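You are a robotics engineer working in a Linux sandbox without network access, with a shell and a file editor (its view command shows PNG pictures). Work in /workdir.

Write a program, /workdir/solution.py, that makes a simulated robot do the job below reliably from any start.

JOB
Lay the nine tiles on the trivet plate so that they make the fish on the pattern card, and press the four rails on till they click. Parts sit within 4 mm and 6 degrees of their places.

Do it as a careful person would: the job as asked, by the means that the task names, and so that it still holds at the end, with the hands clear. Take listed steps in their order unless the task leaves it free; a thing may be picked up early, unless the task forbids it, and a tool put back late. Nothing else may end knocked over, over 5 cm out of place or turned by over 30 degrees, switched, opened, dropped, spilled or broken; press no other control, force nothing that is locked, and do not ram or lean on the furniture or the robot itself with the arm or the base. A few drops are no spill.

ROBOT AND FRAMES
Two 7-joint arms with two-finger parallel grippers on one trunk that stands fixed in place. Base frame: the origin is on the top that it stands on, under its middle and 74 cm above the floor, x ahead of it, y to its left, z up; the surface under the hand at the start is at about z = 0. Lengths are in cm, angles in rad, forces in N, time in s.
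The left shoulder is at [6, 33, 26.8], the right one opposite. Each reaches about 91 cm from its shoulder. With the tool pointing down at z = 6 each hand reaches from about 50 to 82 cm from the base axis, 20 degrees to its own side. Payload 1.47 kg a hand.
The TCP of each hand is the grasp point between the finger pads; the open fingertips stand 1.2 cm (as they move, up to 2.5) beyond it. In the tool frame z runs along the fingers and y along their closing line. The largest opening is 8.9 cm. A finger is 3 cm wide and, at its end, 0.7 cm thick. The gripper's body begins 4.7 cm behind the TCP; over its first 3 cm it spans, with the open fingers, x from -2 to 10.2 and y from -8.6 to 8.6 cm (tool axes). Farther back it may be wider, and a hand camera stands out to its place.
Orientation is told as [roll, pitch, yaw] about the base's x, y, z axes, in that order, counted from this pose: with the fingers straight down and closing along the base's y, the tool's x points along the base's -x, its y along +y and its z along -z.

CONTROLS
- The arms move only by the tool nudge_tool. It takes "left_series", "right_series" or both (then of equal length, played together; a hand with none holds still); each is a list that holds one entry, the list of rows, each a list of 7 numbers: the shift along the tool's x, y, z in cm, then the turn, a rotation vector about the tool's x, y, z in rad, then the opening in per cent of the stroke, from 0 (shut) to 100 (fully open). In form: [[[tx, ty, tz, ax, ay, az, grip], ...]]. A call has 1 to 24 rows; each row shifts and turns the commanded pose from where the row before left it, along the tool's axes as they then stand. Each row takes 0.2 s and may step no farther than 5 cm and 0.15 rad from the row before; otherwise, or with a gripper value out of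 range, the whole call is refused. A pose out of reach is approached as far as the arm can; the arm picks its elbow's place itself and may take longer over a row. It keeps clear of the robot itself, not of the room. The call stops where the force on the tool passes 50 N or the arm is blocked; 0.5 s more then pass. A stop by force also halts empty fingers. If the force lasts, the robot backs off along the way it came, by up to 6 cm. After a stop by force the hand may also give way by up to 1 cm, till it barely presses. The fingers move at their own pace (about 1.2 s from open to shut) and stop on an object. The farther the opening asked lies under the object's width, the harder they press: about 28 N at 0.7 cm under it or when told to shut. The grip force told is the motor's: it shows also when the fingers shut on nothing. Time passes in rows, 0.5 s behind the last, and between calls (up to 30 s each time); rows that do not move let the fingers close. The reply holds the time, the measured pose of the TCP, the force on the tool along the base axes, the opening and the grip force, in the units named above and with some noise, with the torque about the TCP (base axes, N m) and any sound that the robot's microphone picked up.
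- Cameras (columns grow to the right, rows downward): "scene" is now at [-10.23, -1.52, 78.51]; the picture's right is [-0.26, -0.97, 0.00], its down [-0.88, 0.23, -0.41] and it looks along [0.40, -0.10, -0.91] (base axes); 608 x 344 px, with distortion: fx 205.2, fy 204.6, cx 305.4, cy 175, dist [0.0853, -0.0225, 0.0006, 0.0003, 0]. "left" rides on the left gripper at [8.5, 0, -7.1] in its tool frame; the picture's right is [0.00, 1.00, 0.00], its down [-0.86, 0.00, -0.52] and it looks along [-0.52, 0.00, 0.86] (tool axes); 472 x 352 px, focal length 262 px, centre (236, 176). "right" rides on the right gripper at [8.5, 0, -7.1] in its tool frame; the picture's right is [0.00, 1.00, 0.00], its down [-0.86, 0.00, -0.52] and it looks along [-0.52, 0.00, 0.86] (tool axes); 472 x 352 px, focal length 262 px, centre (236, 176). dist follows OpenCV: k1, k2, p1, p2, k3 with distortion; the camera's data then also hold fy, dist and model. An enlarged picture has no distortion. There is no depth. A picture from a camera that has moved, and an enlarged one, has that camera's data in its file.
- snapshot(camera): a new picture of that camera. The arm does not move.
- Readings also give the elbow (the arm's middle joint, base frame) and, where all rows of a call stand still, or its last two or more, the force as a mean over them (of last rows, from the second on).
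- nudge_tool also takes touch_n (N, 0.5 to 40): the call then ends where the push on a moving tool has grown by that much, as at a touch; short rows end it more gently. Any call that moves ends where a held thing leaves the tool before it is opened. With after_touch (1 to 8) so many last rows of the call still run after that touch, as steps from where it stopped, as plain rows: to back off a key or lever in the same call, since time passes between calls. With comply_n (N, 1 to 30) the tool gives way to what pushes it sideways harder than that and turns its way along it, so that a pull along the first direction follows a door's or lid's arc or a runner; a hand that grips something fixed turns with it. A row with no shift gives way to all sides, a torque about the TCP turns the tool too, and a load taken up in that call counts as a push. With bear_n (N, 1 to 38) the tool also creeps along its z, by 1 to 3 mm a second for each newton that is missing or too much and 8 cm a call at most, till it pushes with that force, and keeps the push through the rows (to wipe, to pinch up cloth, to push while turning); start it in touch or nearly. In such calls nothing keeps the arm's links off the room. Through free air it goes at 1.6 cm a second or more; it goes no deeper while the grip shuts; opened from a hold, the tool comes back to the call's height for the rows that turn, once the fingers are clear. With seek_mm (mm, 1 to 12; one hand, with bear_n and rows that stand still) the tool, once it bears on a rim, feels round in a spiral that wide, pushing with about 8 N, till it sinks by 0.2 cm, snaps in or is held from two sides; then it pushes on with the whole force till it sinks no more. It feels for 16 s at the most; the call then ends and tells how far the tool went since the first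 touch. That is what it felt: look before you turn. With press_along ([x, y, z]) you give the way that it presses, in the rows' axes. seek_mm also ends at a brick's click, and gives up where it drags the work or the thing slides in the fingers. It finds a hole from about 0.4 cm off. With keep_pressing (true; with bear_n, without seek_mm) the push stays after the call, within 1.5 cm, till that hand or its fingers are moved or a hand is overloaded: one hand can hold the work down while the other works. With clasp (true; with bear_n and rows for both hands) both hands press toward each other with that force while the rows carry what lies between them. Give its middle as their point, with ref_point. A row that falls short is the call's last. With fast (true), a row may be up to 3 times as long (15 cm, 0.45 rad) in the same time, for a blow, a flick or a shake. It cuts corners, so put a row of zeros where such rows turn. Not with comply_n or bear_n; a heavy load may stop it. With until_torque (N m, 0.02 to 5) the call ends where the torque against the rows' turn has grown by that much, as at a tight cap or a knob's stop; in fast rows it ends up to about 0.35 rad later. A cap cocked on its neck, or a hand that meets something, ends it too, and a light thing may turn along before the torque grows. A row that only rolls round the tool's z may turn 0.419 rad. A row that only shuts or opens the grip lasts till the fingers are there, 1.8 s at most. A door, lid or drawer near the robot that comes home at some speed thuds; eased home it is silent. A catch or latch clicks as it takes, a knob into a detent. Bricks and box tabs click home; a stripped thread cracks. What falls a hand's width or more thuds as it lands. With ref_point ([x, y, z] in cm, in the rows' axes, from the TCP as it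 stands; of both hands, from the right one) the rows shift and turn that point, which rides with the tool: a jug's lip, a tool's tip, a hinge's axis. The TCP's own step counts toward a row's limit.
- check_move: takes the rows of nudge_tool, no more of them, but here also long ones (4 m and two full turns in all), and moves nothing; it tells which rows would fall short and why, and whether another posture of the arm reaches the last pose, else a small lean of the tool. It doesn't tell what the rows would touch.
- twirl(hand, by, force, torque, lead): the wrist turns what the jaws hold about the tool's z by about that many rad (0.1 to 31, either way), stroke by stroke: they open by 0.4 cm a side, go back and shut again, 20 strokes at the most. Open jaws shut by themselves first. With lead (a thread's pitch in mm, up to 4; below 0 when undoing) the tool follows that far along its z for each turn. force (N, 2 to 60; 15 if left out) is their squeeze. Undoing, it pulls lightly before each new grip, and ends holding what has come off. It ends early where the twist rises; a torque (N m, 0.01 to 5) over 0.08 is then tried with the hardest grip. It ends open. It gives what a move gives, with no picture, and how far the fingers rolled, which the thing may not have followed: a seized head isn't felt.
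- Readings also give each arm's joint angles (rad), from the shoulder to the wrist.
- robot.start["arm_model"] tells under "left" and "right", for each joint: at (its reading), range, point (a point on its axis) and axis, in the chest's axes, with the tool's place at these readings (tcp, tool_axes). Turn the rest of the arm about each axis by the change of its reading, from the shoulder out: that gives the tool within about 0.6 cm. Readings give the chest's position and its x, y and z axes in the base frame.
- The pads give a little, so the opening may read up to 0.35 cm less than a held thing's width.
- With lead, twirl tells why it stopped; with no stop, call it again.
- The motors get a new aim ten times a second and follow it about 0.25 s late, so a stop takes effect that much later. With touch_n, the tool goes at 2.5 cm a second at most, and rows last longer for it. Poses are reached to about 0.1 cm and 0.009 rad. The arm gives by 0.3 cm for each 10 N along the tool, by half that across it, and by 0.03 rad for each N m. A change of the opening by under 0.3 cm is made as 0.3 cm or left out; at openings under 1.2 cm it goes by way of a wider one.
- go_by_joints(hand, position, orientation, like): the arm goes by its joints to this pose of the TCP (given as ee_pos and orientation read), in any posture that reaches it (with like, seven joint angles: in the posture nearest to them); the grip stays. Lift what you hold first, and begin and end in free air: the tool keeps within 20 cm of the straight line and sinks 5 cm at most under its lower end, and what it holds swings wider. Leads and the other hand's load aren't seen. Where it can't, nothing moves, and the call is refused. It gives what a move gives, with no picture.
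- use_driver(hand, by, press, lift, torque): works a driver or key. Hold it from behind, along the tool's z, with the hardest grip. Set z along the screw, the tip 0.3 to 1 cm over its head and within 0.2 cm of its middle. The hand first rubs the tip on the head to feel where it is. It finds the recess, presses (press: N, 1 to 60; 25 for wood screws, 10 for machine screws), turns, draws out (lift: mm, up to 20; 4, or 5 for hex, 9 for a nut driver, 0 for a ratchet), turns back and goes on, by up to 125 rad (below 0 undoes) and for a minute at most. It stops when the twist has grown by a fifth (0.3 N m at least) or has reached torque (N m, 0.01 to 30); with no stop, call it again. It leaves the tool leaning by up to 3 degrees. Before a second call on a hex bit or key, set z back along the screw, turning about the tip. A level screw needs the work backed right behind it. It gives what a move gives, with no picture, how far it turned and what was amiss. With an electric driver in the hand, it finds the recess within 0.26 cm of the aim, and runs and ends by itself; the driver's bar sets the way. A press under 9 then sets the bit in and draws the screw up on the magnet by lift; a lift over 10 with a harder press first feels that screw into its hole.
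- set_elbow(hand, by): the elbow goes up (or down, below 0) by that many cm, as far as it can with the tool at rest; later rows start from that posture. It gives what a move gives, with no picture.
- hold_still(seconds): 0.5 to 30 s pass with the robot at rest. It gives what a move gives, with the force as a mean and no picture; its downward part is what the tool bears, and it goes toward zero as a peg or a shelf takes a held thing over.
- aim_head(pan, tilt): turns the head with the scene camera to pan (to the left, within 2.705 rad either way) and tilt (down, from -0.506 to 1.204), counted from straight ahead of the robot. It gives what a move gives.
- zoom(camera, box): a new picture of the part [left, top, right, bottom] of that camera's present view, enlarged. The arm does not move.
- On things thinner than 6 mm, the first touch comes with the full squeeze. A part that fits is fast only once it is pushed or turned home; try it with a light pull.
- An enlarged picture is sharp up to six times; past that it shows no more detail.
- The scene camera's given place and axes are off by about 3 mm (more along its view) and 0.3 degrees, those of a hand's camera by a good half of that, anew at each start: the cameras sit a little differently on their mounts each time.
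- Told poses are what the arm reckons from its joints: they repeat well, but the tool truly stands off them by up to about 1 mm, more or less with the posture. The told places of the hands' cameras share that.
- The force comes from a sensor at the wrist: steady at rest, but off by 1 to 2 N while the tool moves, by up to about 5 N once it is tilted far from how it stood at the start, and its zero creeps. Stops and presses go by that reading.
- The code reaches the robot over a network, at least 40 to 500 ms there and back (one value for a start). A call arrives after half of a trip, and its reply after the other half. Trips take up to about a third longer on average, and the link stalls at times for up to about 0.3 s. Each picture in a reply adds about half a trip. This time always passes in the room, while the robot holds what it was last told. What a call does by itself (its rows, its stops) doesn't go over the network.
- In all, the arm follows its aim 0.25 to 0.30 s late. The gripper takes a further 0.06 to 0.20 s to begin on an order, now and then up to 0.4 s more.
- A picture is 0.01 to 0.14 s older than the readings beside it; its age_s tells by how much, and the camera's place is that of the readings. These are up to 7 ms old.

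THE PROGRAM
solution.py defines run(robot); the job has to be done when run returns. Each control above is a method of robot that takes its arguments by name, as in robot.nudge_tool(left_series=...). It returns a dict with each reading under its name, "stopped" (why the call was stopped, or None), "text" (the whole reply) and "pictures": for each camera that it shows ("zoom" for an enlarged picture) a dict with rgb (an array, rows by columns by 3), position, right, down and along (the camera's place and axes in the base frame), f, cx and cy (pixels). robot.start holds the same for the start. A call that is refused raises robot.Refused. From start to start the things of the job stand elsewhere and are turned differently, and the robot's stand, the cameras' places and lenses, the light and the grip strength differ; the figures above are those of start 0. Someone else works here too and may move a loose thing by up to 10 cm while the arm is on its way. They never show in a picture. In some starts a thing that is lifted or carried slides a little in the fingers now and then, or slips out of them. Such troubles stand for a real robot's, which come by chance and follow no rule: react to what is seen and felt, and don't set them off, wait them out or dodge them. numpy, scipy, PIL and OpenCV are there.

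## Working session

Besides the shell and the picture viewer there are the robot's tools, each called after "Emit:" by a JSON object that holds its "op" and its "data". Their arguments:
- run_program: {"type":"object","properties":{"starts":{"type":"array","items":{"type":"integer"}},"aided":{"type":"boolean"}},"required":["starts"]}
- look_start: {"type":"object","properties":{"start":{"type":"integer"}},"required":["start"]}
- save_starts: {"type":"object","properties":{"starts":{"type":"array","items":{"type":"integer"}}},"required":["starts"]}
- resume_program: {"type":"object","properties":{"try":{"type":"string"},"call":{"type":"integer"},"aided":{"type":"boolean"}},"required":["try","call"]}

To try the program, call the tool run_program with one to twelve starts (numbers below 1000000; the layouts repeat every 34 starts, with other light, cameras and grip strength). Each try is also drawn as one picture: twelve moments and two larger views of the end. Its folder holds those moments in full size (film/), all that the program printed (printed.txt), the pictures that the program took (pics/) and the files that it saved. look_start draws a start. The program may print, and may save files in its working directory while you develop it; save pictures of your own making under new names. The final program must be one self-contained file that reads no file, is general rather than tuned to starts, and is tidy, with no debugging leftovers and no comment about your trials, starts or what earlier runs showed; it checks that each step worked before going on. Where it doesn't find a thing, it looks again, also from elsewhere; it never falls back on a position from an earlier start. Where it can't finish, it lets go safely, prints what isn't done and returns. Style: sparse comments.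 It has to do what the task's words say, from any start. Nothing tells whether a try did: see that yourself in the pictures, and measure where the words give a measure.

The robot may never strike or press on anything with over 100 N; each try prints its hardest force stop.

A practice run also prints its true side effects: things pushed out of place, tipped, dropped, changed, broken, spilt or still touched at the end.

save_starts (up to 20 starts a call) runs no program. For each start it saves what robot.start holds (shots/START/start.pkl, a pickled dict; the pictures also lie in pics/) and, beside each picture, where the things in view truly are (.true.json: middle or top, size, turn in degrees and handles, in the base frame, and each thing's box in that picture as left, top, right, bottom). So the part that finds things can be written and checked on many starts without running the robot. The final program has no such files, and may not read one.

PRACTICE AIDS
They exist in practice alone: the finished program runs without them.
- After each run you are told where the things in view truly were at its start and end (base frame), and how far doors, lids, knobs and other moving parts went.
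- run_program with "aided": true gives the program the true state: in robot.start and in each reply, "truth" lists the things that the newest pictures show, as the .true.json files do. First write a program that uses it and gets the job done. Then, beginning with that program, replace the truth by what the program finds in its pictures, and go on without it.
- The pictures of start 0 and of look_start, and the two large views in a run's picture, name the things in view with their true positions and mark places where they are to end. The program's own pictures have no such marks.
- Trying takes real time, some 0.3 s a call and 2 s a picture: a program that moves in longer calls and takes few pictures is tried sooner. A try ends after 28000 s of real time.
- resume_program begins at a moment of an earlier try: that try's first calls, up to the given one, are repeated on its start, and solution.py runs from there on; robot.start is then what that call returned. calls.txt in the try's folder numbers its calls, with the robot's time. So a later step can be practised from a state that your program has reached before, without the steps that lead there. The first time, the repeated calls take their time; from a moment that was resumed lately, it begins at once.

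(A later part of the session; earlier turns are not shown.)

```bash
cd /workdir && cat src/30_rig.py src/40_plan.py
```

```text
class Setback(Exception):
    """A step did not work out; the caller may try it another way."""


class Rig:
    """The robot's controls, with poses as arrays and moves checked against the room."""

    def __init__(self, robot):
        self.robot = robot
        self.room = Room(robot.start)
        self.state = dict(robot.start)
        self.reply = robot.start
        self.grip = {h: 100.0 for h in HANDS}
        self.mount = {h: np.zeros(6) for h in HANDS}
        self.head = None
        self.random = np.random.default_rng(0)

    def call(self, name, **arguments):
        try:
            self.reply = getattr(self.robot, name)(**arguments)
        except self.robot.Refused as refusal:
            raise Setback(f"{name} refused: {refusal}") from None
        self.state.update(self.reply)
        for h in HANDS:
            self.room.joints[h] = np.array(self.state[h + "_joint angles"])
        return self.reply

    def pose(self, hand):
        R = Rotation.from_euler("xyz", self.state[hand + "_orientation"]).as_matrix() @ DOWN
        return np.array(self.state[hand + "_ee_pos"]), R

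    def opening(self, hand):
        return self.state[hand + "_opening"]

    def rows(self, hand, poses, step, turn=0.14):
        p, R = self.pose(hand)
        rows = []
        for goal, axes in poses:
            twist = Rotation.from_matrix(R.T @ axes).as_rotvec()
            n = int(np.ceil(max(np.linalg.norm(goal - p) / step, np.linalg.norm(twist) / turn, 1e-6)))
            for _ in range(n):
                rows.append([*map(float, R.T @ (goal - p) / n), *map(float, twist / n), self.grip[hand]])
                R = R @ Rotation.from_rotvec(twist / n).as_matrix()
            p = goal
        return rows

    def nudge(self, hand, rows, **options):
        """Plays the rows; returns why they were stopped, if they were."""
        for i in range(0, len(rows), 24):
            if self.call("nudge_tool", **{hand + "_series": [rows[i:i + 24]]}, **options)["stopped"]:
                return self.reply["stopped"]
        return None

    def glide(self, hand, poses, step=4.0, **options):
        return self.nudge(hand, self.rows(hand, poses, step), **options)

    def shift(self, hand, by, step=4.0, **options):
        p, R = self.pose(hand)
        return self.glide(hand, [(p + by, R)], step, **options)

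    def set_opening(self, hand, opening):
        grip = float(np.clip(100 * opening / STROKE, 0, 100))
        if grip != self.grip[hand] or abs(self.opening(hand) - opening) > 0.3:
            self.grip[hand] = grip
            self.nudge(hand, [[0, 0, 0, 0, 0, 0, grip]])

    def travel(self, hand, goal):
        """Goes by the joints to a posture, on a way that is clear."""
        arm = self.room.arms[hand]
        way = self.find_way(hand, self.room.joints[hand], goal)
        for a, b in zip(way, way[1:]):
            for q in self.split_leg(arm, a, b):
                self.go(hand, q)

    def go(self, hand, q, halvings=2):
        p, R = (v[0] for v in self.room.arms[hand].forward(q)[:2])
        angles = Rotation.from_matrix(R @ DOWN).as_euler("xyz")
        try:
            self.call("go_by_joints", hand=hand, position=p.tolist(), orientation=angles.tolist(), like=q.tolist())
        except Setback:
            print("DEV REFUSED", hand, self.room.joints[hand].round(2), q.round(2), p.round(0))  # DEV
            if not halvings:
                raise
            for part_way in ((self.room.joints[hand] + q) / 2, q):
                self.go(hand, part_way, halvings - 1)
        if self.reply["stopped"] or np.linalg.norm(self.pose(hand)[0] - p) > 1.5:
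            raise Setback(f"the {hand} arm was held up: {self.reply['stopped']}")

    def split_leg(self, arm, a, b):
        t = np.linspace(0, 1, 9)[:, None]
        p = arm.forward(a + t * (b - a))[0]
        if segment_distance(p, p[0], p[-1]).max() < 12 and p[:, 2].min() > min(p[0, 2], p[-1, 2]) - 3:
            return [b]
        return self.split_leg(arm, a, (a + b) / 2) + self.split_leg(arm, (a + b) / 2, b)

    def find_way(self, hand, start, goal):
        arm, opening = self.room.arms[hand], self.opening(hand)
        ends = np.array([start, goal])
        p, R = arm.forward(ends)[:2]
        needs = [min(want, c.min() - 0.3) for want, c in zip((3.0, 2.0), self.room.clearance(hand, ends, opening))]
        floor = min(9.0, p[:, 2].min() - 0.7)

        def clear(a, b):
            q = np.linspace(a, b, 4 + int(np.abs(b - a).max() / 0.05))
            at, axes = arm.forward(q)[:2]
            room, body = self.room.clearance(hand, q, opening)
            return (room.min() > needs[0] and body.min() > needs[1] and at[:, 2].min() > floor
                    and axes[:, 2, 2].max() < -0.5)

        if clear(start, goal):
            return [start, goal]
        nodes = [start, goal]
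        for rise in (10, 24):
            q, reached = arm.inverse(ends, p + rise * UP, R, 15)
            nodes += list(q[reached])
        for attempt in range(4):
            for _ in range(8 * attempt):
                q = start + self.random.uniform(-0.1, 1.1, 7) * (goal - start) + self.random.normal(0, 0.2, 7)
                q = np.clip(q - [0, self.random.uniform(0, 0.8), 0, 0, 0, 0, 0], arm.low + 0.1, arm.high - 0.1)
                at, axes = arm.forward(q)[:2]
                if at[0, 2] > 15 and axes[0, 2, 2] < -0.5 and np.linalg.norm(at[0, :2] - arm.base) > 9:
                    nodes.append(q)
            ways, queue = {0: [start]}, [0]
            for i in queue:
                for j in range(1, len(nodes)):
                    if j not in ways and clear(nodes[i], nodes[j]):
                        ways[j] = ways[i] + [nodes[j]]
                        queue.append(j)
                        if j == 1:
                            return ways[1]
        raise Setback(f"no clear way for the {hand} arm")

    def best_posture(self, hand, poses, margin, opening, others):
        """The easiest clear posture for any of the poses, or None."""
        arm = self.room.arms[hand]
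        q = np.vstack([arm.postures(p, R) for p, R in poses])
        if not len(q):
            return None
        room, body = self.room.clearance(hand, q, opening, others)
        cost = arm.strain(q) + 0.1 * np.abs(q - self.room.joints[hand]).sum(1)
        cost[(room < margin) | (body < margin)] = np.inf
        return q[cost.argmin()] if np.isfinite(cost.min()) else None

    def settle(self, hand, p, R):
        """Goes to a pose, anew where the joints came to rest too far off."""
        for _ in range(3):
            at, axes = self.pose(hand)
            if np.linalg.norm((at - p)[:2]) + 4 * abs(Rotation.from_matrix(axes @ R.T).as_rotvec()[2]) < 0.085:
                return
            self.glide(hand, [(p, R)], 2.0)

    def bear(self, hand, force, rows=()):
        """Pushes down with a force, at rest and then through the rows."""
        rest = [[0, 0, 0, 0, 0, 0, self.grip[hand]]] * 3
        return self.nudge(hand, rest + list(rows), bear_n=force, press_along=(-self.pose(hand)[1][2]).tolist())

    def feel(self, hand, by):
        """Moves slowly; tells whether it met something."""
        return self.shift(hand, by, 0.13, touch_n=4) is not None

    def look(self, hand):
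        picture = self.call("snapshot", camera=hand)["pictures"][hand]
        return View(picture, self.pose(hand), self.opening(hand), self.mount[hand])

    def aim(self, pan, tilt):
        self.call("aim_head", pan=float(np.clip(pan, -2.7, 2.7)), tilt=float(np.clip(tilt, 0, 1.2)))
        self.head = self.call("snapshot", camera="scene")["pictures"]["scene"]

    def zoom(self, points):
        """An enlarged picture from the head that holds the points."""
        head = self.head
        local = (points - head["position"]) @ np.array([head["right"], head["down"], head["along"]]).T
        lens = np.array([[head["f"], 0, head["cx"]], [0, head.get("fy", head["f"]), head["cy"]], [0, 0, 1]])
        rays = at_height(np.clip(local[:, :2] / np.maximum(local[:, 2:], 1), -1.6, 1.6), 1)
        pixels = cv2.projectPoints(rays, np.zeros(3), np.zeros(3), lens, np.array(head.get("dist", [0] * 5), float))[0][:, 0]
        size = np.array(np.shape(head["rgb"])[1::-1])
        low = np.clip(pixels.min(0), 0, size - 30)
        box = np.r_[low, np.clip(pixels.max(0), low + 30, size)]
        return View(self.call("zoom", camera="scene", box=box.astype(int).tolist())["pictures"]["zoom"])


CARRY_GAP, HOVER = 3.1, 6.0
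SHALLOW, DEEP = 0.7, 0.9

Grip = namedtuple("Grip", "offset axes")
Take = namedtuple("Take", "hand grip posture margin cost")
Plan = namedtuple("Plan", "cost margin hand grip hover goal spin bend")


class Part:
    """A tile (told by its cell) or a rail (0 short, 1 long), with the middle and the axes of its top face."""

    def __init__(self, centre, axes, tile=None, rail=None, on_edge=False):
        self.centre, self.axes, self.tile, self.rail, self.on_edge = centre, axes, tile, rail, on_edge
        self.turns = np.arange(4) * np.pi / 2 if rail is None else np.array([0, np.pi])
        self.seat, self.clicked = None, False
        self.missed = []

    @property
    def name(self):
        return f"tile {self.tile + 1}" if self.rail is None else ("a short rail", "a long rail")[self.rail]

    @property
    def pose(self):
        return flat_pose(self.centre, self.axes)

    @property
    def thickness(self):
        return RAIL_WIDTH if self.on_edge else THICKNESS

    @property
    def width(self):
        return TILE_SIDE if self.rail is None else THICKNESS if self.on_edge else RAIL_WIDTH

    @property
    def half(self):
        return np.array([TILE_SIDE / 2 if self.rail is None else RAIL_HALF[self.rail], self.width / 2])

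    def lay(self, pose, top):
        self.centre, self.axes = np.r_[pose[:2], top], turn3(pose[2])

    def lies_on(self, level):
        slack = 0.3 if self.rail is None else 0.45
        return abs(self.centre[2] - self.thickness - level) < slack and self.axes[2, 2] > np.cos(0.065)

    def distance(self, points):
        """Distance to the part and to all that is under it."""
        local = (points - self.centre) @ self.axes
        return box_distance(np.concatenate([np.abs(local[..., :2]) - self.half, local[..., 2:]], -1))

    def tool(self, grip):
        return self.centre + self.axes @ grip.offset, self.axes @ grip.axes

    def rim(self):
        """Points round the part, in its own frame."""
        t = np.linspace(0, 1, 12, endpoint=False)[:, None, None]
        return at_height(((SQUARE + t * (np.roll(SQUARE, 1, 0) - SQUARE)) * self.half).reshape(-1, 2), 0)

    def grip(self, depth, turn, pitch=0.0, shift=0.0):
        R = tool_axes(turn, pitch)
        return Grip([shift, 0, 1.5 * abs(np.sin(pitch)) - depth] - tip_length(self.width) * R[:, 2], R)

    def any_grips(self):
        """Tool poses in the part's frame, also leaning and off the middle."""
        shifts = (0,) if self.rail is None else (0, -3.5, 3.5, -5.5, 5.5)
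        return [self.grip(DEEP, *way) for way in itertools.product(self.turns, (0, -0.25, 0.25, -0.5, 0.5), shifts)]


def tool_for(grip, pose, top):
    """The tool's pose that holds a part level at a planar pose; takes one pose or many."""
    turn = Rotation.from_rotvec(pose[..., 2:] * UP).as_matrix()
    return at_height(pose[..., :2], top) + turn @ grip.offset, turn @ grip.axes


def fingertips(p, R, opening, tip):
    """Points on the ends of the two fingers."""
    return p + [(x, s * (opening / 2 + y), tip) for x in np.linspace(-1.5, 1.5, 7) for s in (-1, 1) for y in (0, 0.6)] @ R.T


def carry_way(start, goal, spin, bend):
    t = np.linspace(0, 1, 20)[:, None]
    line = goal[:2] - start[:2]
    across = turn2(np.pi / 2) @ line / (np.linalg.norm(line) + 1e-6)
    turn = spin + wrap(goal[2] - start[2] - spin)
    return np.c_[start[:2] + t * line + bend * np.sin(np.pi * t) * across, start[2] + turn * np.clip(1.5 * t - 0.3, 0, 1)]


class Planner:
    """Chooses hand, grip and way for carrying a part low over the table, by playing the arm's motion through."""

    def __init__(self, room):
        self.room = room
        self.rest = {h: room.resting_posture(h) for h in HANDS}

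    def margins(self, hand, q, opening):
        room, body = self.room.clearance(hand, q, opening, self.rest)
        return np.minimum(room, body - 0.5)

    def takes(self, part, grips, distance):
        """Ways to take the part where it lies; `distance` tells what is near it."""
        found = []
        for hand, grip in itertools.product(HANDS, grips):
            p, R = part.tool(grip)
            tips = fingertips(p, R, part.width + 1.1, tip_length(part.width))
            arm = self.room.arms[hand]
            q = arm.postures(p, R) if tips[:, 2].min() > 0.1 and R[2, 2] < -0.7 else []
            if not len(q):
                continue
            room = distance(tips).min()
            margin = np.minimum(self.margins(hand, q, part.width + 1.1), 1.4 + 7 * room)
            misses = sum(np.linalg.norm(p - at) < 1 and abs(R[:, 1] @ axes[:, 1]) > 0.9 for at, axes in part.missed)
            extra = (6 * max(0.5 - room, 0) + 3 * np.arccos(-grip.axes[2, 2]) + 0.3 * np.abs(grip.offset[0])
                     + 4 * (tips - part.centre).dot(part.axes[:, 2]).min() + 4 * DEEP + 5 * misses)
            cost = arm.strain(q) + 2 * np.maximum(3 - margin, 0)
            found += [Take(hand, grip, q[i], margin[i], extra) for i in np.argsort(cost)[:4] if margin[i] > -0.3]
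        return found

    def plans(self, part, takes, goals, top, bends=(0,)):
        """Plans for bringing the part to any of the goals, best first."""
        found = []
        for hand, arm in self.room.arms.items():
            options = [(take, goal, spin, bend) for take in takes if take.hand == hand for goal in goals for bend in bends
                       for spin in wrap(goal[2] - part.pose[2]) + np.array([0, -2, 2]) * np.pi if abs(spin) < 4.8]
            if not options:
                continue
            ways = np.array([carry_way(part.pose, *option[1:]) for option in options])
            ways = np.concatenate([ways, ways[:, -1:]], 1)
            tops = np.r_[np.full(ways.shape[1] - 1, CARRY_GAP + part.thickness), top]
            p, R = map(np.array, zip(*(tool_for(option[0].grip, way, tops) for option, way in zip(options, ways))))
            q = np.array([option[0].posture for option in options])
            at, axes = arm.forward(q)[:2]
            hover, good = arm.inverse(q, at + HOVER * UP, axes, 8)
            track = [hover]
            for k in range(ways.shape[1]):
                q, reached = arm.inverse(q, p[:, k], R[:, k], 4)
                good &= reached & (np.minimum(q - arm.low, arm.high - q).min(1) > 0.1)
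                track.append(q)
            track = np.stack(track, 1)
            for i in np.flatnonzero(good):
                (_, grip, _, margin, extra), goal, spin, bend = options[i]
                load = np.array([placed(pose, part.rim()) for pose in ways[i, 1:]]) + (CARRY_GAP + 0.6) * UP
                margin = min(margin, self.margins(hand, track[i], part.width + 1.1).min(),
                             self.room.fixed_distance(load).min() + 1.0)
                cost = (extra + arm.strain(track[i]).max() + 2 * max(3.5 - margin, 0)
                        + 0.1 * np.abs(np.diff(track[i], axis=0)).sum() + 0.03 * abs(bend))
                found.append(Plan(cost, margin, hand, grip, hover[i], goal, spin, bend))
        return sorted(found, key=lambda plan: plan.cost)

    def routes(self, part, takes, goals, top):
        """As plans, on curved ways too where the straight ones are tight."""
        found = self.plans(part, takes, goals, top)
        if not found or found[0].margin < min(2.5, max(take.margin for take in takes) - 0.3):
            found += self.plans(part, takes, goals, top, (-16, -8, 8, 16))
        return sorted((plan for plan in found if plan.margin > -0.3), key=lambda plan: plan.cost)

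    def drag(self, part, way):
        """A plan for drawing a part along with the shut fingers set on its top, or None."""
        found = []
        for hand, yaw, pitch in itertools.product(HANDS, np.arange(8) * np.pi / 4, (0, -0.3, 0.3, -0.55, 0.55)):
            arm, R = self.room.arms[hand], tool_axes(yaw, pitch)
            offset = -R @ (-1.5 * np.sign(R[2, 0]) * (pitch != 0), 0, tip_length(0))
            q = arm.postures(part.centre + offset, R)
            if not len(q):
                continue
            hover, above = arm.inverse(q, part.centre + offset + HOVER * UP, R, 8)
            end, along = arm.inverse(q, part.centre + offset + np.r_[way, 0], R, 8)
            margin = np.min([self.margins(hand, posture, 0) for posture in (hover, q, end)], axis=0)
            cost = arm.strain(q) + 2 * np.maximum(3 - margin, 0) + 3 * abs(pitch)
            found += [Plan(cost[i], margin[i], hand, Grip(offset, R), hover[i], way, 0, 0)
                      for i in np.flatnonzero(above & along & (margin > 0))]
        return min(found, key=lambda plan: plan.cost, default=None)
```

```bash
cd /workdir && cat src/50_bench.py
```

```text
LAY_PITCH = 5.04
TILE_ORDER = (4, 1, 3, 5, 7, 0, 2, 6, 8)
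SEATS = [(0, np.array([-PIN_LINE, 0, np.pi / 2])), (0, np.array([PIN_LINE, 0, np.pi / 2])),
         (1, np.array([0, -PIN_LINE, 0])), (1, np.array([0, PIN_LINE, 0]))]
LOOKOUTS = [(8, 12), (8, -12), (20, -52), (0, -60), (45, -30), (35, 0), (45, 30), (20, 52), (0, 60), (55, 55), (70, 30),
            (70, -30), (55, -55)]
RAIL_TOPS = (THICKNESS, 1.9, 2.6, 3.3, 4.0)


def box_corners(centre, axes, low, high):
    return centre + np.array(list(itertools.product(*zip(low, high)))) @ axes.T


def cell_of(part):
    return np.r_[LAY_PITCH * CELLS[part.tile], 0]


class Bench:
    """Knows where the things lie, and looks for them."""

    def __init__(self, rig):
        self.rig, self.room = rig, rig.room
        self.parts, self.plate, self.plate_known = [], None, False
        self.finder = self.planner = None
        self.working = set(HANDS)
        self.calibrated = set()
        self.table = [np.zeros(2)] + [arm.base for arm in self.room.arms.values()]
        self.leads = []
        self.charted = True
        self.match = 0  # DEV

    def lift_hands(self):
        rows = {}
        for hand in HANDS:
            p, R = self.rig.pose(hand)
            rows[hand + "_series"] = [[[*map(float, R.T @ UP * max(46 - p[2], 0) / 10), 0, 0, 0, 100]] * 10]
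        self.rig.call("nudge_tool", **rows)

    def read_card(self):
        rig = self.rig
        if self.planner is None:
            self.lift_hands()
        for pan in (0, 0.5, -0.5):
            rig.aim(pan, 0.85)
            sighting = find_card(rig.zoom(box_corners(np.zeros(3), turn3(pan), (40, -40, 0), (80, 40, 25))))
            if sighting is None:
                continue
            if self.planner is None:
                self.room.card = sighting[0]
                self.planner = Planner(self.room)
            self.use(None)
            middle = card_point(sighting[0], 0, 0) - rig.head["position"]
            rig.aim(np.arctan2(middle[1], middle[0]), np.arctan2(-middle[2], np.linalg.norm(middle[:2])))
            view = rig.zoom(card_point(sighting[0], *(12 * SQUARE).T))
            sighting = find_card(view)
            pattern = sighting and read_pattern(view, sighting[1])
            if pattern is not None:
                self.room.card, self.finder = sighting[0], TileFinder(pattern)
                self.table += list(placed(sighting[0], np.array([(s * CARD_HALF, CARD_FOOT, 0) for s in (-1, 1)]))[:, :2])
                return
        raise Setback("the pattern card was not made out")

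    def rise(self, hand):
        p, R = self.rig.pose(hand)
        if p[2] < 8:
            self.rig.glide(hand, [(np.r_[p[:2], 9], R)])

    def use(self, hand):
        """Sends every arm but this one to rest."""
        for other in sorted(self.working - {hand}, key=lambda h: -self.rig.pose(h)[0][2]):
            self.rise(other)
            self.rig.travel(other, self.planner.rest[other])
            self.working.discard(other)
        if hand:
            self.working.add(hand)
            self.rise(hand)

    def reach(self, poses, margin, opening, hands=HANDS):
        """Brings a hand to one of the poses, the one at work if it can. Gives that hand, or None."""
        for hand in sorted(hands, key=lambda h: (h not in self.working, h not in self.calibrated)):
            q = self.rig.best_posture(hand, poses, margin, opening, self.planner.rest)
            if q is not None:
                self.use(hand)
                self.rig.set_opening(hand, opening)
                self.rig.travel(hand, q)
                return hand

    def tile(self, index):
        return next((part for part in self.parts if part.tile == index), None)

    def rail_on(self, seat):
        return next((part for part in self.laid() if np.allclose(part.seat[:2], seat[:2])), None)

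    def laid(self):
        return [part for part in self.parts if part.seat is not None]

    def loose(self):
        return [part for part in self.parts if part.seat is None]

    def missing(self):
        return len(self.parts) < 13 or not self.plate_known

    def over_plate(self, part):
        return np.abs(placed(relative(self.plate, part.pose), part.rim())[:, :2]).max(1).min() < PLATE_HALF

    def forget(self, part, lead):
        self.parts.remove(part)
        self.leads.append(np.array(lead[:2]))

    def distance(self, points, but=None):
        """Distance to the plate, its pins and the parts."""
        local = (points - at_height(self.plate[:2], 0)) @ turn3(self.plate[2])
        plate = box_distance(np.abs(local) - [PLATE_HALF, PLATE_HALF, PLATE_TOP])
        tab = box_distance(np.abs(local - [0, PLATE_HALF, 0]) - [2.1, 3.6, PLATE_TOP])
        pins = box_distance(np.abs(local[:, None] - at_height(PINS, 0)) - [0.3, 0.3, LAID_TOP]).min(1)
        return np.minimum.reduce([plate, tab, pins] + [part.distance(points) for part in self.parts if part is not but])

    def off_table(self, places):
        """How far places lie outside the stretch of table that things were seen standing on."""
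        hull = ConvexHull(np.vstack([self.table, placed(self.plate, at_height(PLATE_HALF * SQUARE, 0))[:, :2]])).equations
        return (places[..., :2] @ hull[:, :2].T + hull[:, 2]).max(-1)

    def move_plate(self, pose):
        for part in self.laid():
            part.lay(compose(pose, relative(self.plate, part.pose)), part.centre[2])
        self.plate = pose

    def lose_plate(self):
        self.plate_known = False
        self.leads.append(self.plate[:2])
        raise Setback("the plate is not where it was seen")

    def enter(self, part):
        if self.room.card_distance(part.centre) > 0:
            print("DEV found", part.name, part.centre.round(1), np.degrees(part.axes[2, :2]).round(0), "ON EDGE" * part.on_edge) if self.calibrated else 0  # DEV
            self.parts.append(part)
            self.table.append(part.centre[:2])

    def adopt(self, part):
        """Counts a part as laid if it lies at its place or near enough to be slid there."""
        pose = relative(self.plate, part.pose)
        if part.rail is None:
            off = pose - cell_of(part)
            if np.abs(off[:2]).max() < 1.2 and abs(off[2]) < 0.3 and part.lies_on(PLATE_TOP):
                part.seat = cell_of(part)
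        elif not part.on_edge and part.centre[2] < LAID_TOP + 0.7 and part.axes[2, 2] > np.cos(0.075):
            for kind, seat in SEATS:
                if (kind == part.rail and np.linalg.norm(pose[:2] - seat[:2]) < 0.6 and abs(np.sin(pose[2] - seat[2])) < 0.05
                        and self.rail_on(seat) is None):
                    part.seat = seat
        if part.seat is not None:
            part.lay(part.pose, LAID_TOP)
        return part.seat is not None

    def strange_rails(self, view, kind, tops, but=None):
        """Rails of a kind in a view that are not among the known ones."""
        known = [part for part in self.parts if part.rail is not None and part is not but]

        def strange(centre, axes):
            pixel = view.project(centre)
            return not any(abs(axes[:, 0] @ part.axes[:, 0]) > 0.98 and (np.abs(
                (view.on_level(pixel, part.centre[2]) - part.centre) @ part.axes[:, :2]) < (2.5, 1.3)).all() for part in known)

        for top in tops:
            found = [Part(centre, axes, rail=seen) for seen, centre, axes in find_rails(view, top) if strange(centre, axes)]
            known += found
            if any(part.rail == kind for part in found):
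                return [part for part in found if part.rail == kind]
        standing = find_rails_on_edge(view, kind) if view.tool and view.position[2] < 35 else []
        return [Part(centre, axes, rail=kind, on_edge=True) for centre, axes in standing if strange(centre, axes)]

    def find_tile(self, view, index, place, reach):
        """A tile near a place, as (centre, axes), or None; lying flat on the table or the plate wins a near tie."""
        found = self.finder.search(view, index, place, reach)
        if found is None:
            return None
        centre, axes, match = found
        fits = [(centre, axes, match - 0.015)]
        for top in (THICKNESS, LAID_TOP):
            spot = view.on_level(view.project(centre), top)
            out = np.inf if self.plate is None else np.abs(relative(self.plate, spot)[:2]).max()
            if (top == LAID_TOP) == (out < PLATE_HALF + 1):
                fits.append(self.finder.fit(view, index, spot, turn3(flat_pose(centre, axes)[2]), LEVEL))
        return max(fits, key=lambda fit: fit[2])[:2]

    def note(self, view, lead=None):
        """Enters the missing things that a view shows; near a lead it looks harder."""
        if not self.plate_known:
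            sighting = find_plate(view)
            if sighting and self.room.card_distance(np.r_[sighting[0][:2], 0]) > 0:
                self.move_plate(sighting[0])
                self.plate_known = sighting[1]
        if any(self.tile(index) is None for index in range(9)):
            for index, centre, axes, _ in self.finder.all(view):
                if self.tile(index) is None:
                    self.enter(Part(centre, axes, tile=index))
        for index in range(9) if lead is not None else ():
            found = self.tile(index) is None and self.find_tile(view, index, lead, 12)
            if found:
                self.enter(Part(*found, tile=index))
        for kind in (0, 1):
            wanted = 2 - sum(part.rail == kind for part in self.parts)
            for part in self.strange_rails(view, kind, RAIL_TOPS if view.tool else RAIL_TOPS[:1])[:wanted] if wanted else []:
                self.enter(part)

    def peer(self, place, height):
        """A hand camera's view down on a place, or None."""
        options = []
        for hand, lean in itertools.product(HANDS, (0, 10)):
            base = self.room.arms[hand].base
            azimuth = np.arctan2(*(place - base)[::-1])
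            eye = base + unit(azimuth) * np.clip(np.linalg.norm(place - base) + lean, 26, 66)
            turned = tool_axes(azimuth + np.arange(4) * np.pi / 2, CAMERA_TILT)
            cost = np.linalg.norm(eye - place) + 0.05 * np.linalg.norm(place - base) - 4 * (hand in self.working)
            options.append((cost, hand, [(np.r_[eye, height] - R @ CAMERA_AT, R) for R in turned]))
        for _, hand, poses in sorted(options, key=lambda option: option[0]):
            if self.reach(poses, 3.0, STROKE, [hand]):
                return self.rig.look(hand)

    def peer_round(self, places, height, close=False):
        for place in places:
            place = np.array(place[:2], float)
            view = self.missing() and self.peer(place, height)
            if view:
                self.note(view, place if close else None)

    def survey(self):
        """Looks where things went missing, then from the head, then all round, till everything is known."""
        self.peer_round(self.leads[-3:], 30, True)
        if self.missing():
            self.use(None)
            self.rig.aim(0, 1.15)
        for x, y in itertools.product((42, 8, 70), (0, -40, 40)):
            if self.missing():
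                self.note(self.rig.zoom(box_corners(np.array([x, y, 0]), np.eye(3), (-27, -27, 0), (27, 27, 0))))
        print("DEV head survey", len(self.parts), self.plate_known, "lacks", [i + 1 for i in range(9) if not self.tile(i)], [p.rail for p in self.parts if p.rail is not None])  # DEV
        if self.plate is not None and not self.plate_known:
            self.peer_round([self.plate], 36)
        self.peer_round([lead + 7 * unit(a) for lead in self.leads[-2:] for a in (0, 2.1, 4.2)], 25, True)
        self.peer_round(LOOKOUTS, 42)
        if not self.missing():
            self.leads = []

    def view_plate(self, quarters, hands):
        """A hand with its view of the whole plate, turned by any of so many quarter turns; or None."""
        yaws = self.plate[2] + np.array(quarters) * np.pi / 2
        for height in (17, 23):
            hand = self.reach([(np.r_[self.plate[:2] - 3 * unit(a), height], tool_axes(a)) for a in yaws], 2.5, STROKE, hands)
            if hand:
                return self.rig.look(hand)

    def calibrate(self, hand):
        """Finds how the hand's camera sits, from views of the plate with the hand turned all ways."""
        views, poses = [], []
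        for quarter in range(4):
            view = self.view_plate([quarter], [hand])
            pose, support = fit_plate(view, self.plate, 1.3) if view else (None, np.zeros(2))
            if support.min() > 25:
                views.append(view)
                poses.append(pose)
                self.move_plate(pose)
        if views:
            self.rig.mount[hand], pose = fit_mount(views, poses)
            self.move_plate(pose)
        elif not self.laid():
            self.lose_plate()
        self.calibrated.add(hand)
        print("DEV mount", hand, len(views), self.rig.mount[hand].round(4), self.plate.round(3))  # DEV

    def fit(self, view, part, centre, axes, free):
        """Fits a part; gives its centre and axes, or None."""
        if part.rail is None:
            centre, axes, match = self.finder.fit(view, part.tile, centre, axes, free)
        else:
            fitter = fit_rail_on_edge if part.on_edge else fit_rail
            centre, axes, match = fitter(view, part.rail, centre, axes, [k for k in free if k != 3])
        self.match = round(match, 2)  # DEV
        return (centre, axes) if match > (0.82 if part.rail is None else 0.45) else None

    def measure_rail(self, view, part, centre, axes):
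        """Fits a rail from a guess, level where it lies flat on the table or the plate. Tells whether it is there."""
        fit = self.fit(view, part, centre, axes, ANYHOW)
        if not fit:
            return False
        part.centre, part.axes = fit
        for level in (0, PLATE_TOP):
            if part.lies_on(level):
                top = level + part.thickness
                part.lay(flat_pose(view.on_level(view.project(part.centre), top), part.axes), top)
                part.centre, part.axes = self.fit(view, part, part.centre, part.axes, LEVEL) or (part.centre, part.axes)
                break
        return True

    def refind(self, view, part):
        """Measures a part anew; forgets it if it isn't there."""
        if part.rail is None:
            for reach in (1.5, 11):
                found = self.find_tile(view, part.tile, part.centre[:2], reach)
                if found:
                    part.centre, part.axes = found
                    return True
        else:
            others = self.strange_rails(view, part.rail, RAIL_TOPS, part)
            unmoved = Part(part.centre, part.axes, rail=part.rail, on_edge=part.on_edge)
            for other in sorted(others, key=lambda o: np.linalg.norm(o.centre - part.centre)) + [unmoved]:
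                part.on_edge = other.on_edge
                end_for_end = turn3(np.pi * (other.axes[:, 0] @ part.axes[:, 0] < 0))
                if self.measure_rail(view, part, other.centre, other.axes @ end_for_end):
                    return True
        self.forget(part, part.centre)
        return False

    def sight_plate(self, view, whole):
        """Measures the plate by its edges and by the parts that lie on it; the edges lead if the view holds it whole."""
        fits = [(part, self.fit(view, part, part.centre, part.axes, LEVEL)) for part in self.laid()]
        fits = [(part, *fit) for part, fit in fits if fit]
        marks, pixels = np.zeros((0, 3)), np.zeros((0, 2))
        for part, centre, axes in fits:
            spots = at_height(1.8 * SQUARE if part.rail is None else [(s * RAIL_HOLES[part.rail], 0) for s in (-1, 1)], 0)
            spots = spots[view.sees(centre + spots @ axes.T)]
            marks = np.vstack([marks, placed(relative(self.plate, part.pose), spots) + LAID_TOP * UP])
            pixels = np.vstack([pixels, view.project(centre + spots @ axes.T)])
        pose, support = fit_plate(view, self.plate)
        if support.min() < (25 if whole else 10) or not whole and len(fits) > 1:
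            if not fits and count_pins(view, self.plate) < 2:
                self.lose_plate()
            shifts = [centre[:2] - part.centre[:2] for part, centre, _ in fits] or [np.zeros(2)]
            pose = self.plate + np.r_[np.median(shifts, axis=0), 0]
        z = view.position[2]  # DEV
        pose = register(view, pose, marks, pixels, *((1.0, 0.5) if whole else (0.25, 0.1)))
        print("DEV plate", (relative(self.plate, pose) * [10, 10, 57.3]).round(1), support, len(marks), round(view.position[2] - z, 2))  # DEV
        self.move_plate(pose)

    def chart(self):
        """Measures where the laid parts lie on the plate; those that are off their places count as loose again."""
        view = self.view_plate(range(4), self.calibrated) or self.view_plate(range(4), HANDS)
        if view is None:
            raise Setback("there is no room to look at the plate")
        self.sight_plate(view, True)
        for part in self.laid():
            if part.rail is not None:
                part.centre, part.axes = self.fit(view, part, part.centre, part.axes, LEVEL) or (part.centre, part.axes)
            elif all(other.distance(part.centre - UP) > 3.5 for other in self.loose() if self.over_plate(other)):
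                part.seat = None
                if self.refind(view, part):
                    self.adopt(part)
        self.charted = True
        print("DEV chart", *[f"{p.tile}:{(wrap((relative(self.plate, p.pose) - p.seat) * [1, 1, 2]) * [10, 10, 28.6]).round(1)}" for p in self.laid()])  # DEV

    def tile_corners(self, part):
        return placed(relative(self.plate, part.pose), at_height(TILE_SIDE / 2 * SQUARE, 0))[:, :2]

    def overhang(self, part, seat):
        """How far a tile stands into the room of a rail."""
        return (self.tile_corners(part) @ seat[:2]).max() / PIN_LINE - (PIN_LINE - RAIL_WIDTH / 2)

    def crookedness(self, part):
        """Above zero if a laid tile would be in the way of the next tile or rail."""
        off = np.abs(self.tile_corners(part) - part.seat[:2] - TILE_SIDE / 2 * SQUARE).max() - 0.28
        if any(other.rail is None for other in self.loose()):
            return off
        return max([off] + [self.overhang(part, seat) for _, seat in SEATS if self.rail_on(seat) is None])
```

```bash
cd /workdir && cat src/60_job.py
```

```text
ARM_GIVE = 0.08


class Job:
    def __init__(self, robot):
        self.rig = Rig(robot)
        self.bench = Bench(self.rig)
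        self.held = None
        self.trail = []
        self.tries = Counter()

    def takes(self, part, grips, stand_in=None):
        return self.bench.planner.takes(stand_in or part, grips, lambda points: self.bench.distance(points, part))

    def laying_grips(self, part, goal):
        """Upright grips, as deep as the fingers' room at the goal allows."""
        grips = []
        for turn in part.turns:
            deep = part.grip(DEEP, turn)
            tips = fingertips(*tool_for(deep, goal, LAID_TOP), part.width + 0.6, tip_length(part.width))
            roomy = part.rail is None and self.bench.distance(tips, part).min() > 0.2
            grips.append(deep if roomy else part.grip(SHALLOW, turn))
        return grips

    def resting_places(self, part):
        """Free poses on the open table, the likeliest first."""
        bench = self.bench
        yaws = part.pose[2] + np.arange(1 if part.rail is None else 4) * np.pi / 4
        poses = np.array(list(itertools.product(range(18, 62, 3), range(-48, 49, 3), yaws)))
        poses = poses[bench.off_table(poses) < 0]
        rims = np.array([placed(pose, part.rim()) for pose in poses])
        free = bench.distance(rims.reshape(-1, 3) + 0.5 * UP, part).reshape(len(poses), -1).min(1) - 3 * part.on_edge
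        room = np.minimum(bench.room.fixed_distance(rims).min(1), 18)
        cost = 0.05 * np.linalg.norm(poses[:, :2] - part.centre[:2], axis=1) - room - np.minimum(free, 4)
        chosen = []
        for i in np.argsort(cost):
            if free[i] > 2.0 and all(np.linalg.norm(poses[i, :2] - c[:2]) > 8 for c in chosen):
                chosen.append(poses[i])
        return chosen[:12]

    def staging_plan(self, part, goals, least):
        """A plan that brings the part to a place from where it is easier to lay, or None."""
        planner = self.bench.planner
        takes = self.takes(part, part.any_grips())
        takes = sorted(takes, key=lambda take: take.cost + 3 * max(2.5 - take.margin, 0))[:60]
        best = None
        for pose in self.resting_places(part) if takes else []:
            stand_in = Part(np.r_[pose[:2], THICKNESS], turn3(pose[2]), part.tile, part.rail)
            onward = planner.plans(stand_in, self.takes(part, self.laying_grips(stand_in, goals[0]), stand_in), goals, LAID_TOP)
            if not onward or onward[0].margin < least:
                continue
            there = planner.routes(part, takes, [pose + [0, 0, turn] for turn in part.turns], part.thickness)
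            if there and there[0].margin > least:
                best, least = there[0], min(there[0].margin, onward[0].margin) + 0.3
                if least > min(2.0, max(take.margin for take in takes)):
                    break
        return best

    def choose_plan(self, part, goals):
        """A plan that leads to one of the goals, or to a better place where that is tight; or None."""
        takes = self.takes(part, self.laying_grips(part, goals[0])) if part.lies_on(0) and not part.on_edge else []
        plan = next(iter(self.bench.planner.routes(part, takes, goals, LAID_TOP) if takes else []), None)
        staging = None
        if plan is None or plan.margin < 1.5:
            staging = self.staging_plan(part, goals, -0.3 if plan is None else plan.margin + 0.4)
        elif plan.cost > 6:
            staging = self.staging_plan(part, goals, 1.5)
            staging = staging if staging and staging.cost < plan.cost - 2 else None
        print("DEV plan", part.name, part.centre.round(1), plan and (plan.hand, round(float(plan.cost), 1), round(float(plan.margin), 1), plan.bend), "t", self.rig.state["t"])  # DEV
        print("DEV STAGING", staging.goal.round(1), staging.hand, round(staging.cost, 1), round(staging.margin, 1), np.arccos(-staging.grip.axes[2, 2]).round(2), staging.grip.offset.round(1)) if staging else 0  # DEV
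        return staging or plan

    def fetch(self, part, seats):
        """Carries a part over one of its seats and gives that seat; or only to a better place, and gives None."""
        bench = self.bench
        goals = [compose(bench.plate, seat) for seat in seats]
        plan = self.choose_plan(part, goals)
        if (plan is None or plan.margin < 0.7 or len(part.missed) > 2) and self.drag(part):
            return None
        if plan is None:
            raise Setback(f"no way was found to bring {part.name} to its place")
        if not self.take(part, plan):
            return None
        self.carry(plan)
        seat = next((seat for seat, goal in zip(seats, goals) if goal is plan.goal), None)
        if seat is None:
            self.put_down(plan.goal)
        return seat

    def holds(self):
        part, hand, _ = self.held
        return abs(self.rig.opening(hand) - part.width + 0.1) < 0.45

    def check_hold(self):
        if not self.holds():
            raise Setback(f"{self.held[0].name} is not in the fingers")

    def approach(self, part, plan, opening):
        """Hovers over a part and measures it anew; False if it lies too far from where the plan has it."""
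        rig, bench, hand = self.rig, self.bench, plan.hand
        if hand not in bench.calibrated:
            bench.calibrate(hand)
        bench.use(hand)
        rig.set_opening(hand, opening)
        rig.travel(hand, plan.hover)
        centre, axes, width = part.centre, part.axes, part.width
        if not bench.refind(rig.look(hand), part):
            raise Setback(f"{part.name} is not where it was seen")
        shift, turn = part.centre - centre, Rotation.from_matrix(part.axes @ axes.T).magnitude()
        print("DEV refind", shift.round(2), round(turn, 2), np.degrees(part.axes[2, :2]).round(1))  # DEV
        near = np.linalg.norm(shift) < np.clip(plan.margin, 0.4, 1.8) and abs(shift[2]) < 0.3 and turn < 0.1
        return not bench.adopt(part) and near and width == part.width

    def way_out(self, part):
        """The short straight shift that gives a part the most room, or None."""
        bench = self.bench
        ways = np.array([length * unit(a) for length in (0, 2, 3.5, 5.5) for a in np.arange(16) * np.pi / 8])
        rim = part.centre + part.rim() @ part.axes.T - 0.5 * UP
        rims = rim + at_height(np.linspace(0, ways, 5), 0)[:, :, None]
        free = bench.distance(rims.reshape(-1, 3), part).reshape(rims.shape[:3]).min(-1)
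        room = bench.room.fixed_distance(rims).min(-1)
        gain = np.minimum(room[-1], 8) + 3 * np.minimum(free[-1], 2) - 0.1 * np.linalg.norm(ways, axis=1)
        blocked = np.minimum(free, room).min(0) < min(free[0, 0], room[0, 0], 0.6) - 0.15
        gain[blocked | (bench.off_table(part.centre[:2] + ways) > max(bench.off_table(part.centre), 0) + 1.5)] = -np.inf
        return ways[gain.argmax()] if gain.max() > gain[0] + 0.7 else None

    def drag(self, part):
        """Draws a part that is hard to get round into the open, with the fingertips on its top. False if that is no use."""
        rig, bench = self.rig, self.bench
        way = None if part.on_edge else self.way_out(part)
        plan = way is not None and bench.planner.drag(part, way)
        if not plan:
            return False
        print("DEV DRAG", part.name, way.round(1), plan.hand, round(plan.margin, 1), plan.grip.axes[:, 2].round(2))  # DEV
        if self.approach(part, plan, 0):
            hand, R = plan.hand, plan.grip.axes
            rig.glide(hand, [(part.centre + plan.grip.offset + 1.2 * UP, R)])
            if rig.feel(hand, -1.8 * UP):
                rig.bear(hand, 7, rig.rows(hand, [(rig.pose(hand)[0] + np.r_[way, 0], R)], 0.3))
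                part.centre, part.missed = part.centre + np.r_[way, 0], []
                bench.charted &= not bench.over_plate(part)
            rig.shift(hand, 3 * UP, 1.0)
        return True

    def take(self, part, plan):
        """Grips a part; False if it lies too far from where the plan has it."""
        rig, bench, hand, width = self.rig, self.bench, plan.hand, part.width
        if not self.approach(part, plan, width + 1.1):
            return False
        p, R = part.tool(plan.grip)
        part.missed.append((p, R))
        if bench.distance(fingertips(p, R, width + 1.1, tip_length(width)), part).min() < 0.15:
            rig.set_opening(hand, width + 0.6)
        rig.glide(hand, [(p - 3 * R[:, 2], R), (p - 1.4 * R[:, 2], R)])
        if rig.feel(hand, p - rig.pose(hand)[0]) and rig.pose(hand)[0][2] > p[2] + 0.35:
            raise Setback(f"the fingers came down on something by {part.name}")
        at, axes = rig.pose(hand)
        self.held = part, hand, Grip(part.axes.T @ (at - part.centre), part.axes.T @ axes)
        self.trail = [(at, axes)]
        rig.set_opening(hand, width - 0.8)
        print("DEV gripped", rig.opening(hand), rig.state[hand + "_gripper_force"], (at - p).round(2), "depth", round(tip_length(width) - self.held[2].offset[2], 2))  # DEV
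        self.check_hold()
        part.missed.pop()
        return True

    def carry(self, plan):
        part, hand, _ = self.held
        p, R = self.trail[0]
        way = carry_way(part.pose, plan.goal, plan.spin, plan.bend)
        tops = np.maximum(CARRY_GAP + part.thickness, part.centre[2] + 2.2 - 0.2 * np.arange(len(way)))
        tops[-1] = CARRY_GAP + part.thickness
        self.trail += [(p + 1.5 * UP, R), *zip(*tool_for(plan.grip, way, tops))]
        stopped = self.rig.glide(hand, self.trail[1:])
        print("DEV carry stopped", stopped, self.rig.pose(hand)[0].round(1)) if stopped else 0  # DEV
        self.check_hold()
        if stopped or np.linalg.norm(self.rig.pose(hand)[0] - self.trail[-1][0]) > 1.0:
            raise Setback(f"{part.name} could not be carried: {stopped}")

    def let_go(self):
        part, hand, _ = self.held
        self.rig.set_opening(hand, max(part.width, self.rig.opening(hand)) + 0.6)
        self.held = None
        p, R = self.rig.pose(hand)
        self.rig.glide(hand, [(p - 1.5 * R[:, 2], R), (p - 1.5 * R[:, 2] + 3.5 * UP, R)])

    def tipping_pose(self, pose):
        """The tool's pose that leans a rail on edge past its tipping point, and where the rail then comes to lie."""
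        part, hand, grip = self.held
        options = []
        for side in (-1, 1):
            edge = np.array([0, side * THICKNESS / 2, -RAIL_WIDTH])
            axes = turn3(pose[2]) @ Rotation.from_rotvec([-side * 0.68, 0, 0]).as_matrix()
            p, R = placed(pose, edge * [1, 1, 0] + UP) + axes @ (grip.offset - edge), axes @ grip.axes
            q, reached = self.rig.room.arms[hand].inverse(self.rig.room.joints[hand][None], p, R, 20)
            margin = self.bench.planner.margins(hand, q, part.width)[0] if reached[0] else -1
            options.append((margin, (p, R), compose(pose, (0, side * (THICKNESS + RAIL_WIDTH) / 2, 0))))
        margin, tool, landing = max(options, key=lambda option: option[0])
        if margin < 0.3:
            raise Setback("there is no room to lay a rail flat")
        return tool, landing

    def put_down(self, pose):
        part, hand, grip = self.held
        tool = tool_for(grip, pose, THICKNESS + 1.5)
        if part.on_edge:
            tool, pose = self.tipping_pose(pose)
        self.rig.glide(hand, [tool])
        self.rig.feel(hand, -1.9 * UP)
        self.check_hold()
        self.let_go()
        part.on_edge = False
        part.lay(pose, THICKNESS)
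        part.missed = []

    def recover(self):
        """Empties the hand after a setback: what it still holds goes back the way it came."""
        if self.held is None:
            return
        rig, (part, hand, grip) = self.rig, self.held
        if self.holds() and len(self.trail) > 1:
            p, R = rig.pose(hand)
            k = np.argmin([np.linalg.norm(at - p) + 5 * np.linalg.norm(axes - R) for at, axes in self.trail[1:]]) + 1
            rig.glide(hand, [(np.r_[p[:2], self.trail[k][0][2]], R), *self.trail[k:0:-1]])
        kept = self.holds()
        if kept or rig.opening(hand) > part.width - 0.5:
            rig.feel(hand, (tip_length(part.width) + 0.1 - rig.pose(hand)[0][2]) * UP)
        else:
            rig.shift(hand, 1.5 * UP)
        p, R = rig.pose(hand)
        self.let_go()
        if not kept or np.linalg.norm(p - self.trail[0][0]) > 1:
            self.bench.forget(part, p - R @ grip.axes.T @ grip.offset)
            self.bench.charted = not self.bench.laid()

    def sight_held(self):
        """Measures the plate and the part in the fingers in one picture. Gives the grip as it truly is."""
        bench, (part, hand, grip) = self.bench, self.held
        view = self.rig.look(hand)
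        p, R = view.tool
        axes = R @ grip.axes.T
        centre = p - axes @ grip.offset
        whole = view.open.copy()
        view.hide(box_corners(centre, axes, np.r_[-part.half - 0.3, -THICKNESS], np.r_[part.half + 0.3, 0.1]))
        bench.sight_plate(view, False)
        view.open = whole
        fit = bench.fit(view, part, centre, axes, ANYHOW)
        if fit is None and part.rail is None:
            fit = bench.finder.search(view, part.tile, centre[:2], 3)
        if fit is None or fit[1][2, 2] < np.cos(0.2):
            raise Setback(f"{part.name} does not sit well in the fingers")
        free = fit  # DEV
        if fit[1][2, 2] > np.cos(0.06):
            level = turn3(flat_pose(*fit[:2])[2])
            if part.rail is not None and abs(fit[0][2] - centre[2]) < 0.45:
                fit = bench.fit(view, part, view.on_level(view.project(fit[0]), centre[2]), level, LEVEL) or fit
            else:
                fit = bench.fit(view, part, fit[0], level, RAISED) or fit
        centre, axes = fit[:2]
        seen = Grip(axes.T @ (p - centre), axes.T @ R)
        print("DEV held", bench.match, (seen.offset - grip.offset).round(2), np.degrees(Rotation.from_matrix(seen.axes @ grip.axes.T).as_rotvec()).round(1), np.degrees(free[1][2, :2]).round(1))  # DEV
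        self.held = part, hand, seen
        return seen

    def lower(self, pose):
        """Lowers the held part over a pose on the plate till it touches. Gives how far it then stands above its seat."""
        rig, (_, hand, grip) = self.rig, self.held
        above = tool_for(grip, compose(self.bench.plate, pose), LAID_TOP + THICKNESS + 0.35)
        rig.glide(hand, [(np.r_[above[0][:2], max(rig.pose(hand)[0][2] - 0.3, above[0][2])], above[1]), above], 1.0)
        rig.settle(hand, *above)
        self.check_hold()
        rig.feel(hand, -(THICKNESS + 0.8) * UP)
        self.check_hold()
        p, R = rig.pose(hand)
        return (p - R @ grip.axes.T @ grip.offset)[2] - LAID_TOP

    def lay_tile(self, part):
        """Lowers a tile a little outside its cell and slides it up to its neighbours."""
        rig, bench = self.rig, self.bench
        cell = self.fetch(part, [cell_of(part)])
        if cell is None:
            return
        grip, hand = self.sight_held(), self.held[1]
        bench.charted = False
        outside = cell + np.r_[0.42 * CELLS[part.tile], 0]
        height = self.lower(outside)
        print("DEV lowered", round(height, 2))  # DEV
        if height > THICKNESS - 0.2:
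            raise Setback(f"{part.name} came down on something")
        way = [tool_for(grip, compose(bench.plate, pose), LAID_TOP + height + 0.13) for pose in (outside, cell)]
        rig.glide(hand, way, 0.15)
        rig.settle(hand, *way[1])
        self.let_go()
        part.lay(compose(bench.plate, cell), LAID_TOP)
        part.seat = cell

    def touch(self, part, opening, along=0.0):
        """Sets the fingertips on a laid part. Gives the hand and the height of the touch above a seated top."""
        spot = part.centre + along * part.axes[:, 0]
        hand = self.bench.reach([(spot + 6 * UP, tool_axes(part.pose[2] + turn)) for turn in part.turns], 1.0, opening)
        if hand is None:
            raise Setback(f"{part.name} is out of reach")
        self.rig.glide(hand, [(spot + (tip_length(opening) + 1.5) * UP, self.rig.pose(hand)[1])])
        self.rig.feel(hand, -2.0 * UP)
        return hand, self.rig.pose(hand)[0][2] - tip_length(opening) - LAID_TOP

    def slide_tile(self, part):
        """Draws a laid tile straight with the fingertips on its face."""
        rig, bench = self.rig, self.bench
        bench.charted = False
        hand, height = self.touch(part, 2.8)
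        if abs(height) > 0.4:
            raise Setback(f"{part.name} does not lie flat")
        goal = compose(bench.plate, part.seat * 1.005)
        p, R = rig.pose(hand)
        way = goal[:2] - part.pose[:2]
        way *= 1 + ARM_GIVE / max(np.linalg.norm(way), 0.1)
        p, R = p + np.r_[way, 0], turn3(wrap(goal[2] - part.pose[2])) @ R
        print("DEV SLIDE", part.name, round(height, 2), round(bench.crookedness(part), 2))  # DEV
        for _ in range(3):
            at = rig.pose(hand)[0]
            rig.bear(hand, 11, rig.rows(hand, [(np.r_[p[:2], at[2]], R)], 0.1, 0.025))
            if np.linalg.norm((rig.pose(hand)[0] - p)[:2]) < 0.06:
                break
        rig.shift(hand, 2 * UP, 1.0)

    def set_rail(self, part, seat):
        """Lowers a rail onto its pins, a hair outside where tiles stand close."""
        bench = self.bench
        seat = self.fetch(part, [seat, seat + [0, 0, np.pi]])
        if seat is None:
            return
        outward = seat[:2] / PIN_LINE
        bias = np.clip(max(bench.overhang(tile, seat) for tile in bench.laid() if tile.rail is None) + 0.1, 0.02, 0.08)
        for out, along in ((0, 0), (0.05, 0), (0, 0.1), (0, -0.1), (-0.07, 0), (0.12, 0)):
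            grip, hand = self.sight_held(), self.held[1]
            height = self.lower(seat + np.r_[(bias + out) * outward + along * unit(seat[2]), 0])
            print("DEV lowered", round(height, 2), round(bias, 2), out, along)  # DEV
            if height < THICKNESS - 0.2:
                self.let_go()
                part.lay(compose(bench.plate, seat), LAID_TOP)
                part.seat = seat
                return
            self.rig.shift(hand, (CARRY_GAP - PLATE_TOP - height) * UP, 1.0)
        bench.charted = False
        raise Setback(f"{part.name} does not go onto its pins")

    def press_rail(self, part):
        """Presses a rail till it snaps home; failing that, compares its top with the tiles'."""
        rig, bench = self.rig, self.bench
        hand, start = self.touch(part, 0.0)
        if not -0.4 < start < 0.8:
            part.seat = None
            bench.forget(part, part.centre)
            raise Setback(f"{part.name} does not sit on its pins")
        for force in (8, 16, 24, 30, 36):
            before = rig.pose(hand)[0][2]
            rig.nudge(hand, [[0] * 7] * 5, bear_n=force, comply_n=4)
            print("DEV press", force, round(start, 2), round(rig.pose(hand)[0][2] - tip_length(0) - LAID_TOP, 2), rig.state[hand + "_contact_force"], repr(rig.reply["text"][-160:]) + str([k for k in rig.reply if k[:4] not in ("left", "righ", "ches")]) if before - rig.pose(hand)[0][2] > 0.06 else "")  # DEV
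            part.clicked = "click" in rig.reply["text"].lower()
            if part.clicked:
                break
        end = rig.pose(hand)[0][2] - tip_length(0) - LAID_TOP
        rig.shift(hand, 2.5 * UP, 1.0)
        bench.charted = False
        if not part.clicked:
            beside = min((tile for tile in bench.laid() if tile.rail is None), key=lambda t: np.linalg.norm(t.centre - part.centre))
            other, level = self.touch(beside, 0.0)
            print("DEV tile level", round(level, 2), round(end, 2))  # DEV
            part.clicked = other == hand and end < level + 0.04
            rig.shift(other, 2.5 * UP, 1.0)

    def steps(self):
        """What is to be done, the most pressing first, as (what, how often it may be tried, step, arguments)."""
        bench = self.bench
        if bench.finder is None:
            yield "card", 3, bench.read_card, ()
            return
        if bench.missing():
            yield ("survey", len(bench.laid())), 6, bench.survey, ()
        if not bench.plate_known:
            return
        if not bench.charted:
            yield ("chart", len(bench.laid())), 40, bench.chart, ()
        tiles = [part for part in bench.laid() if part.rail is None]
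        in_the_way = [part for part in bench.loose() if bench.over_plate(part)]
        for part in sorted(tiles, key=bench.crookedness, reverse=True) if not in_the_way else ():
            if bench.crookedness(part) > 0:
                yield ("slide", part.tile), 4, self.slide_tile, (part,)
        for index in TILE_ORDER:
            part = bench.tile(index)
            if part is not None and part.seat is None:
                yield ("lay", index), 12, self.lay_tile, (part,)
        for number, (kind, seat) in enumerate(SEATS) if len(tiles) == 9 else ():
            part = bench.rail_on(seat)
            spare = [rail for rail in bench.loose() if rail.rail == kind]
            if part is not None and not part.clicked:
                yield ("press", number), 4, self.press_rail, (part,)
            elif part is None and spare:
                goal = compose(bench.plate, seat)[:2]
                part = min(spare, key=lambda rail: np.linalg.norm(rail.centre[:2] - goal) - 99 * (rail in in_the_way))
                yield ("set", number), 12, self.set_rail, (part, seat)

    def work(self):
        while True:
            chosen = next((step for step in self.steps() if self.tries[step[0]] < step[1]), None)
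            if chosen is None:
                return
            what, _, step, arguments = chosen
            self.tries[what] += 1
            if self.rig.state["t"] > 2200: return print("DEV OUT OF TIME")  # DEV
            try:
                step(*arguments)
            except Setback as setback:
                print("DEV SETBACK", setback, self.rig.state["t"])  # DEV
                self.recover()

    def undone(self):
        bench = self.bench
        left = []
        for index in range(9):
            part = bench.tile(index)
            if part is None or part.seat is None:
                left.append(f"tile {index + 1} is not laid")
            elif (np.abs(relative(bench.plate, part.pose) - part.seat) > (0.35, 0.35, 0.09)).any():
                left.append(f"tile {index + 1} lies off its place")
        rails = sum(part.clicked for part in bench.laid())
        return left + ([f"{4 - rails} of the rails are not pressed on"] if rails < 4 else [])

    def run(self):
        bench = self.bench
        try:
            self.work()
            if bench.planner:
                bench.use(None)
        except Setback as setback:
            print(f"Stopped: {setback}.")
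        left = self.undone()
        print(f"Not done: {'; '.join(left)}." if left else "The fish is laid and the four rails are pressed on.")


def run(robot):
    Job(robot).run()
```

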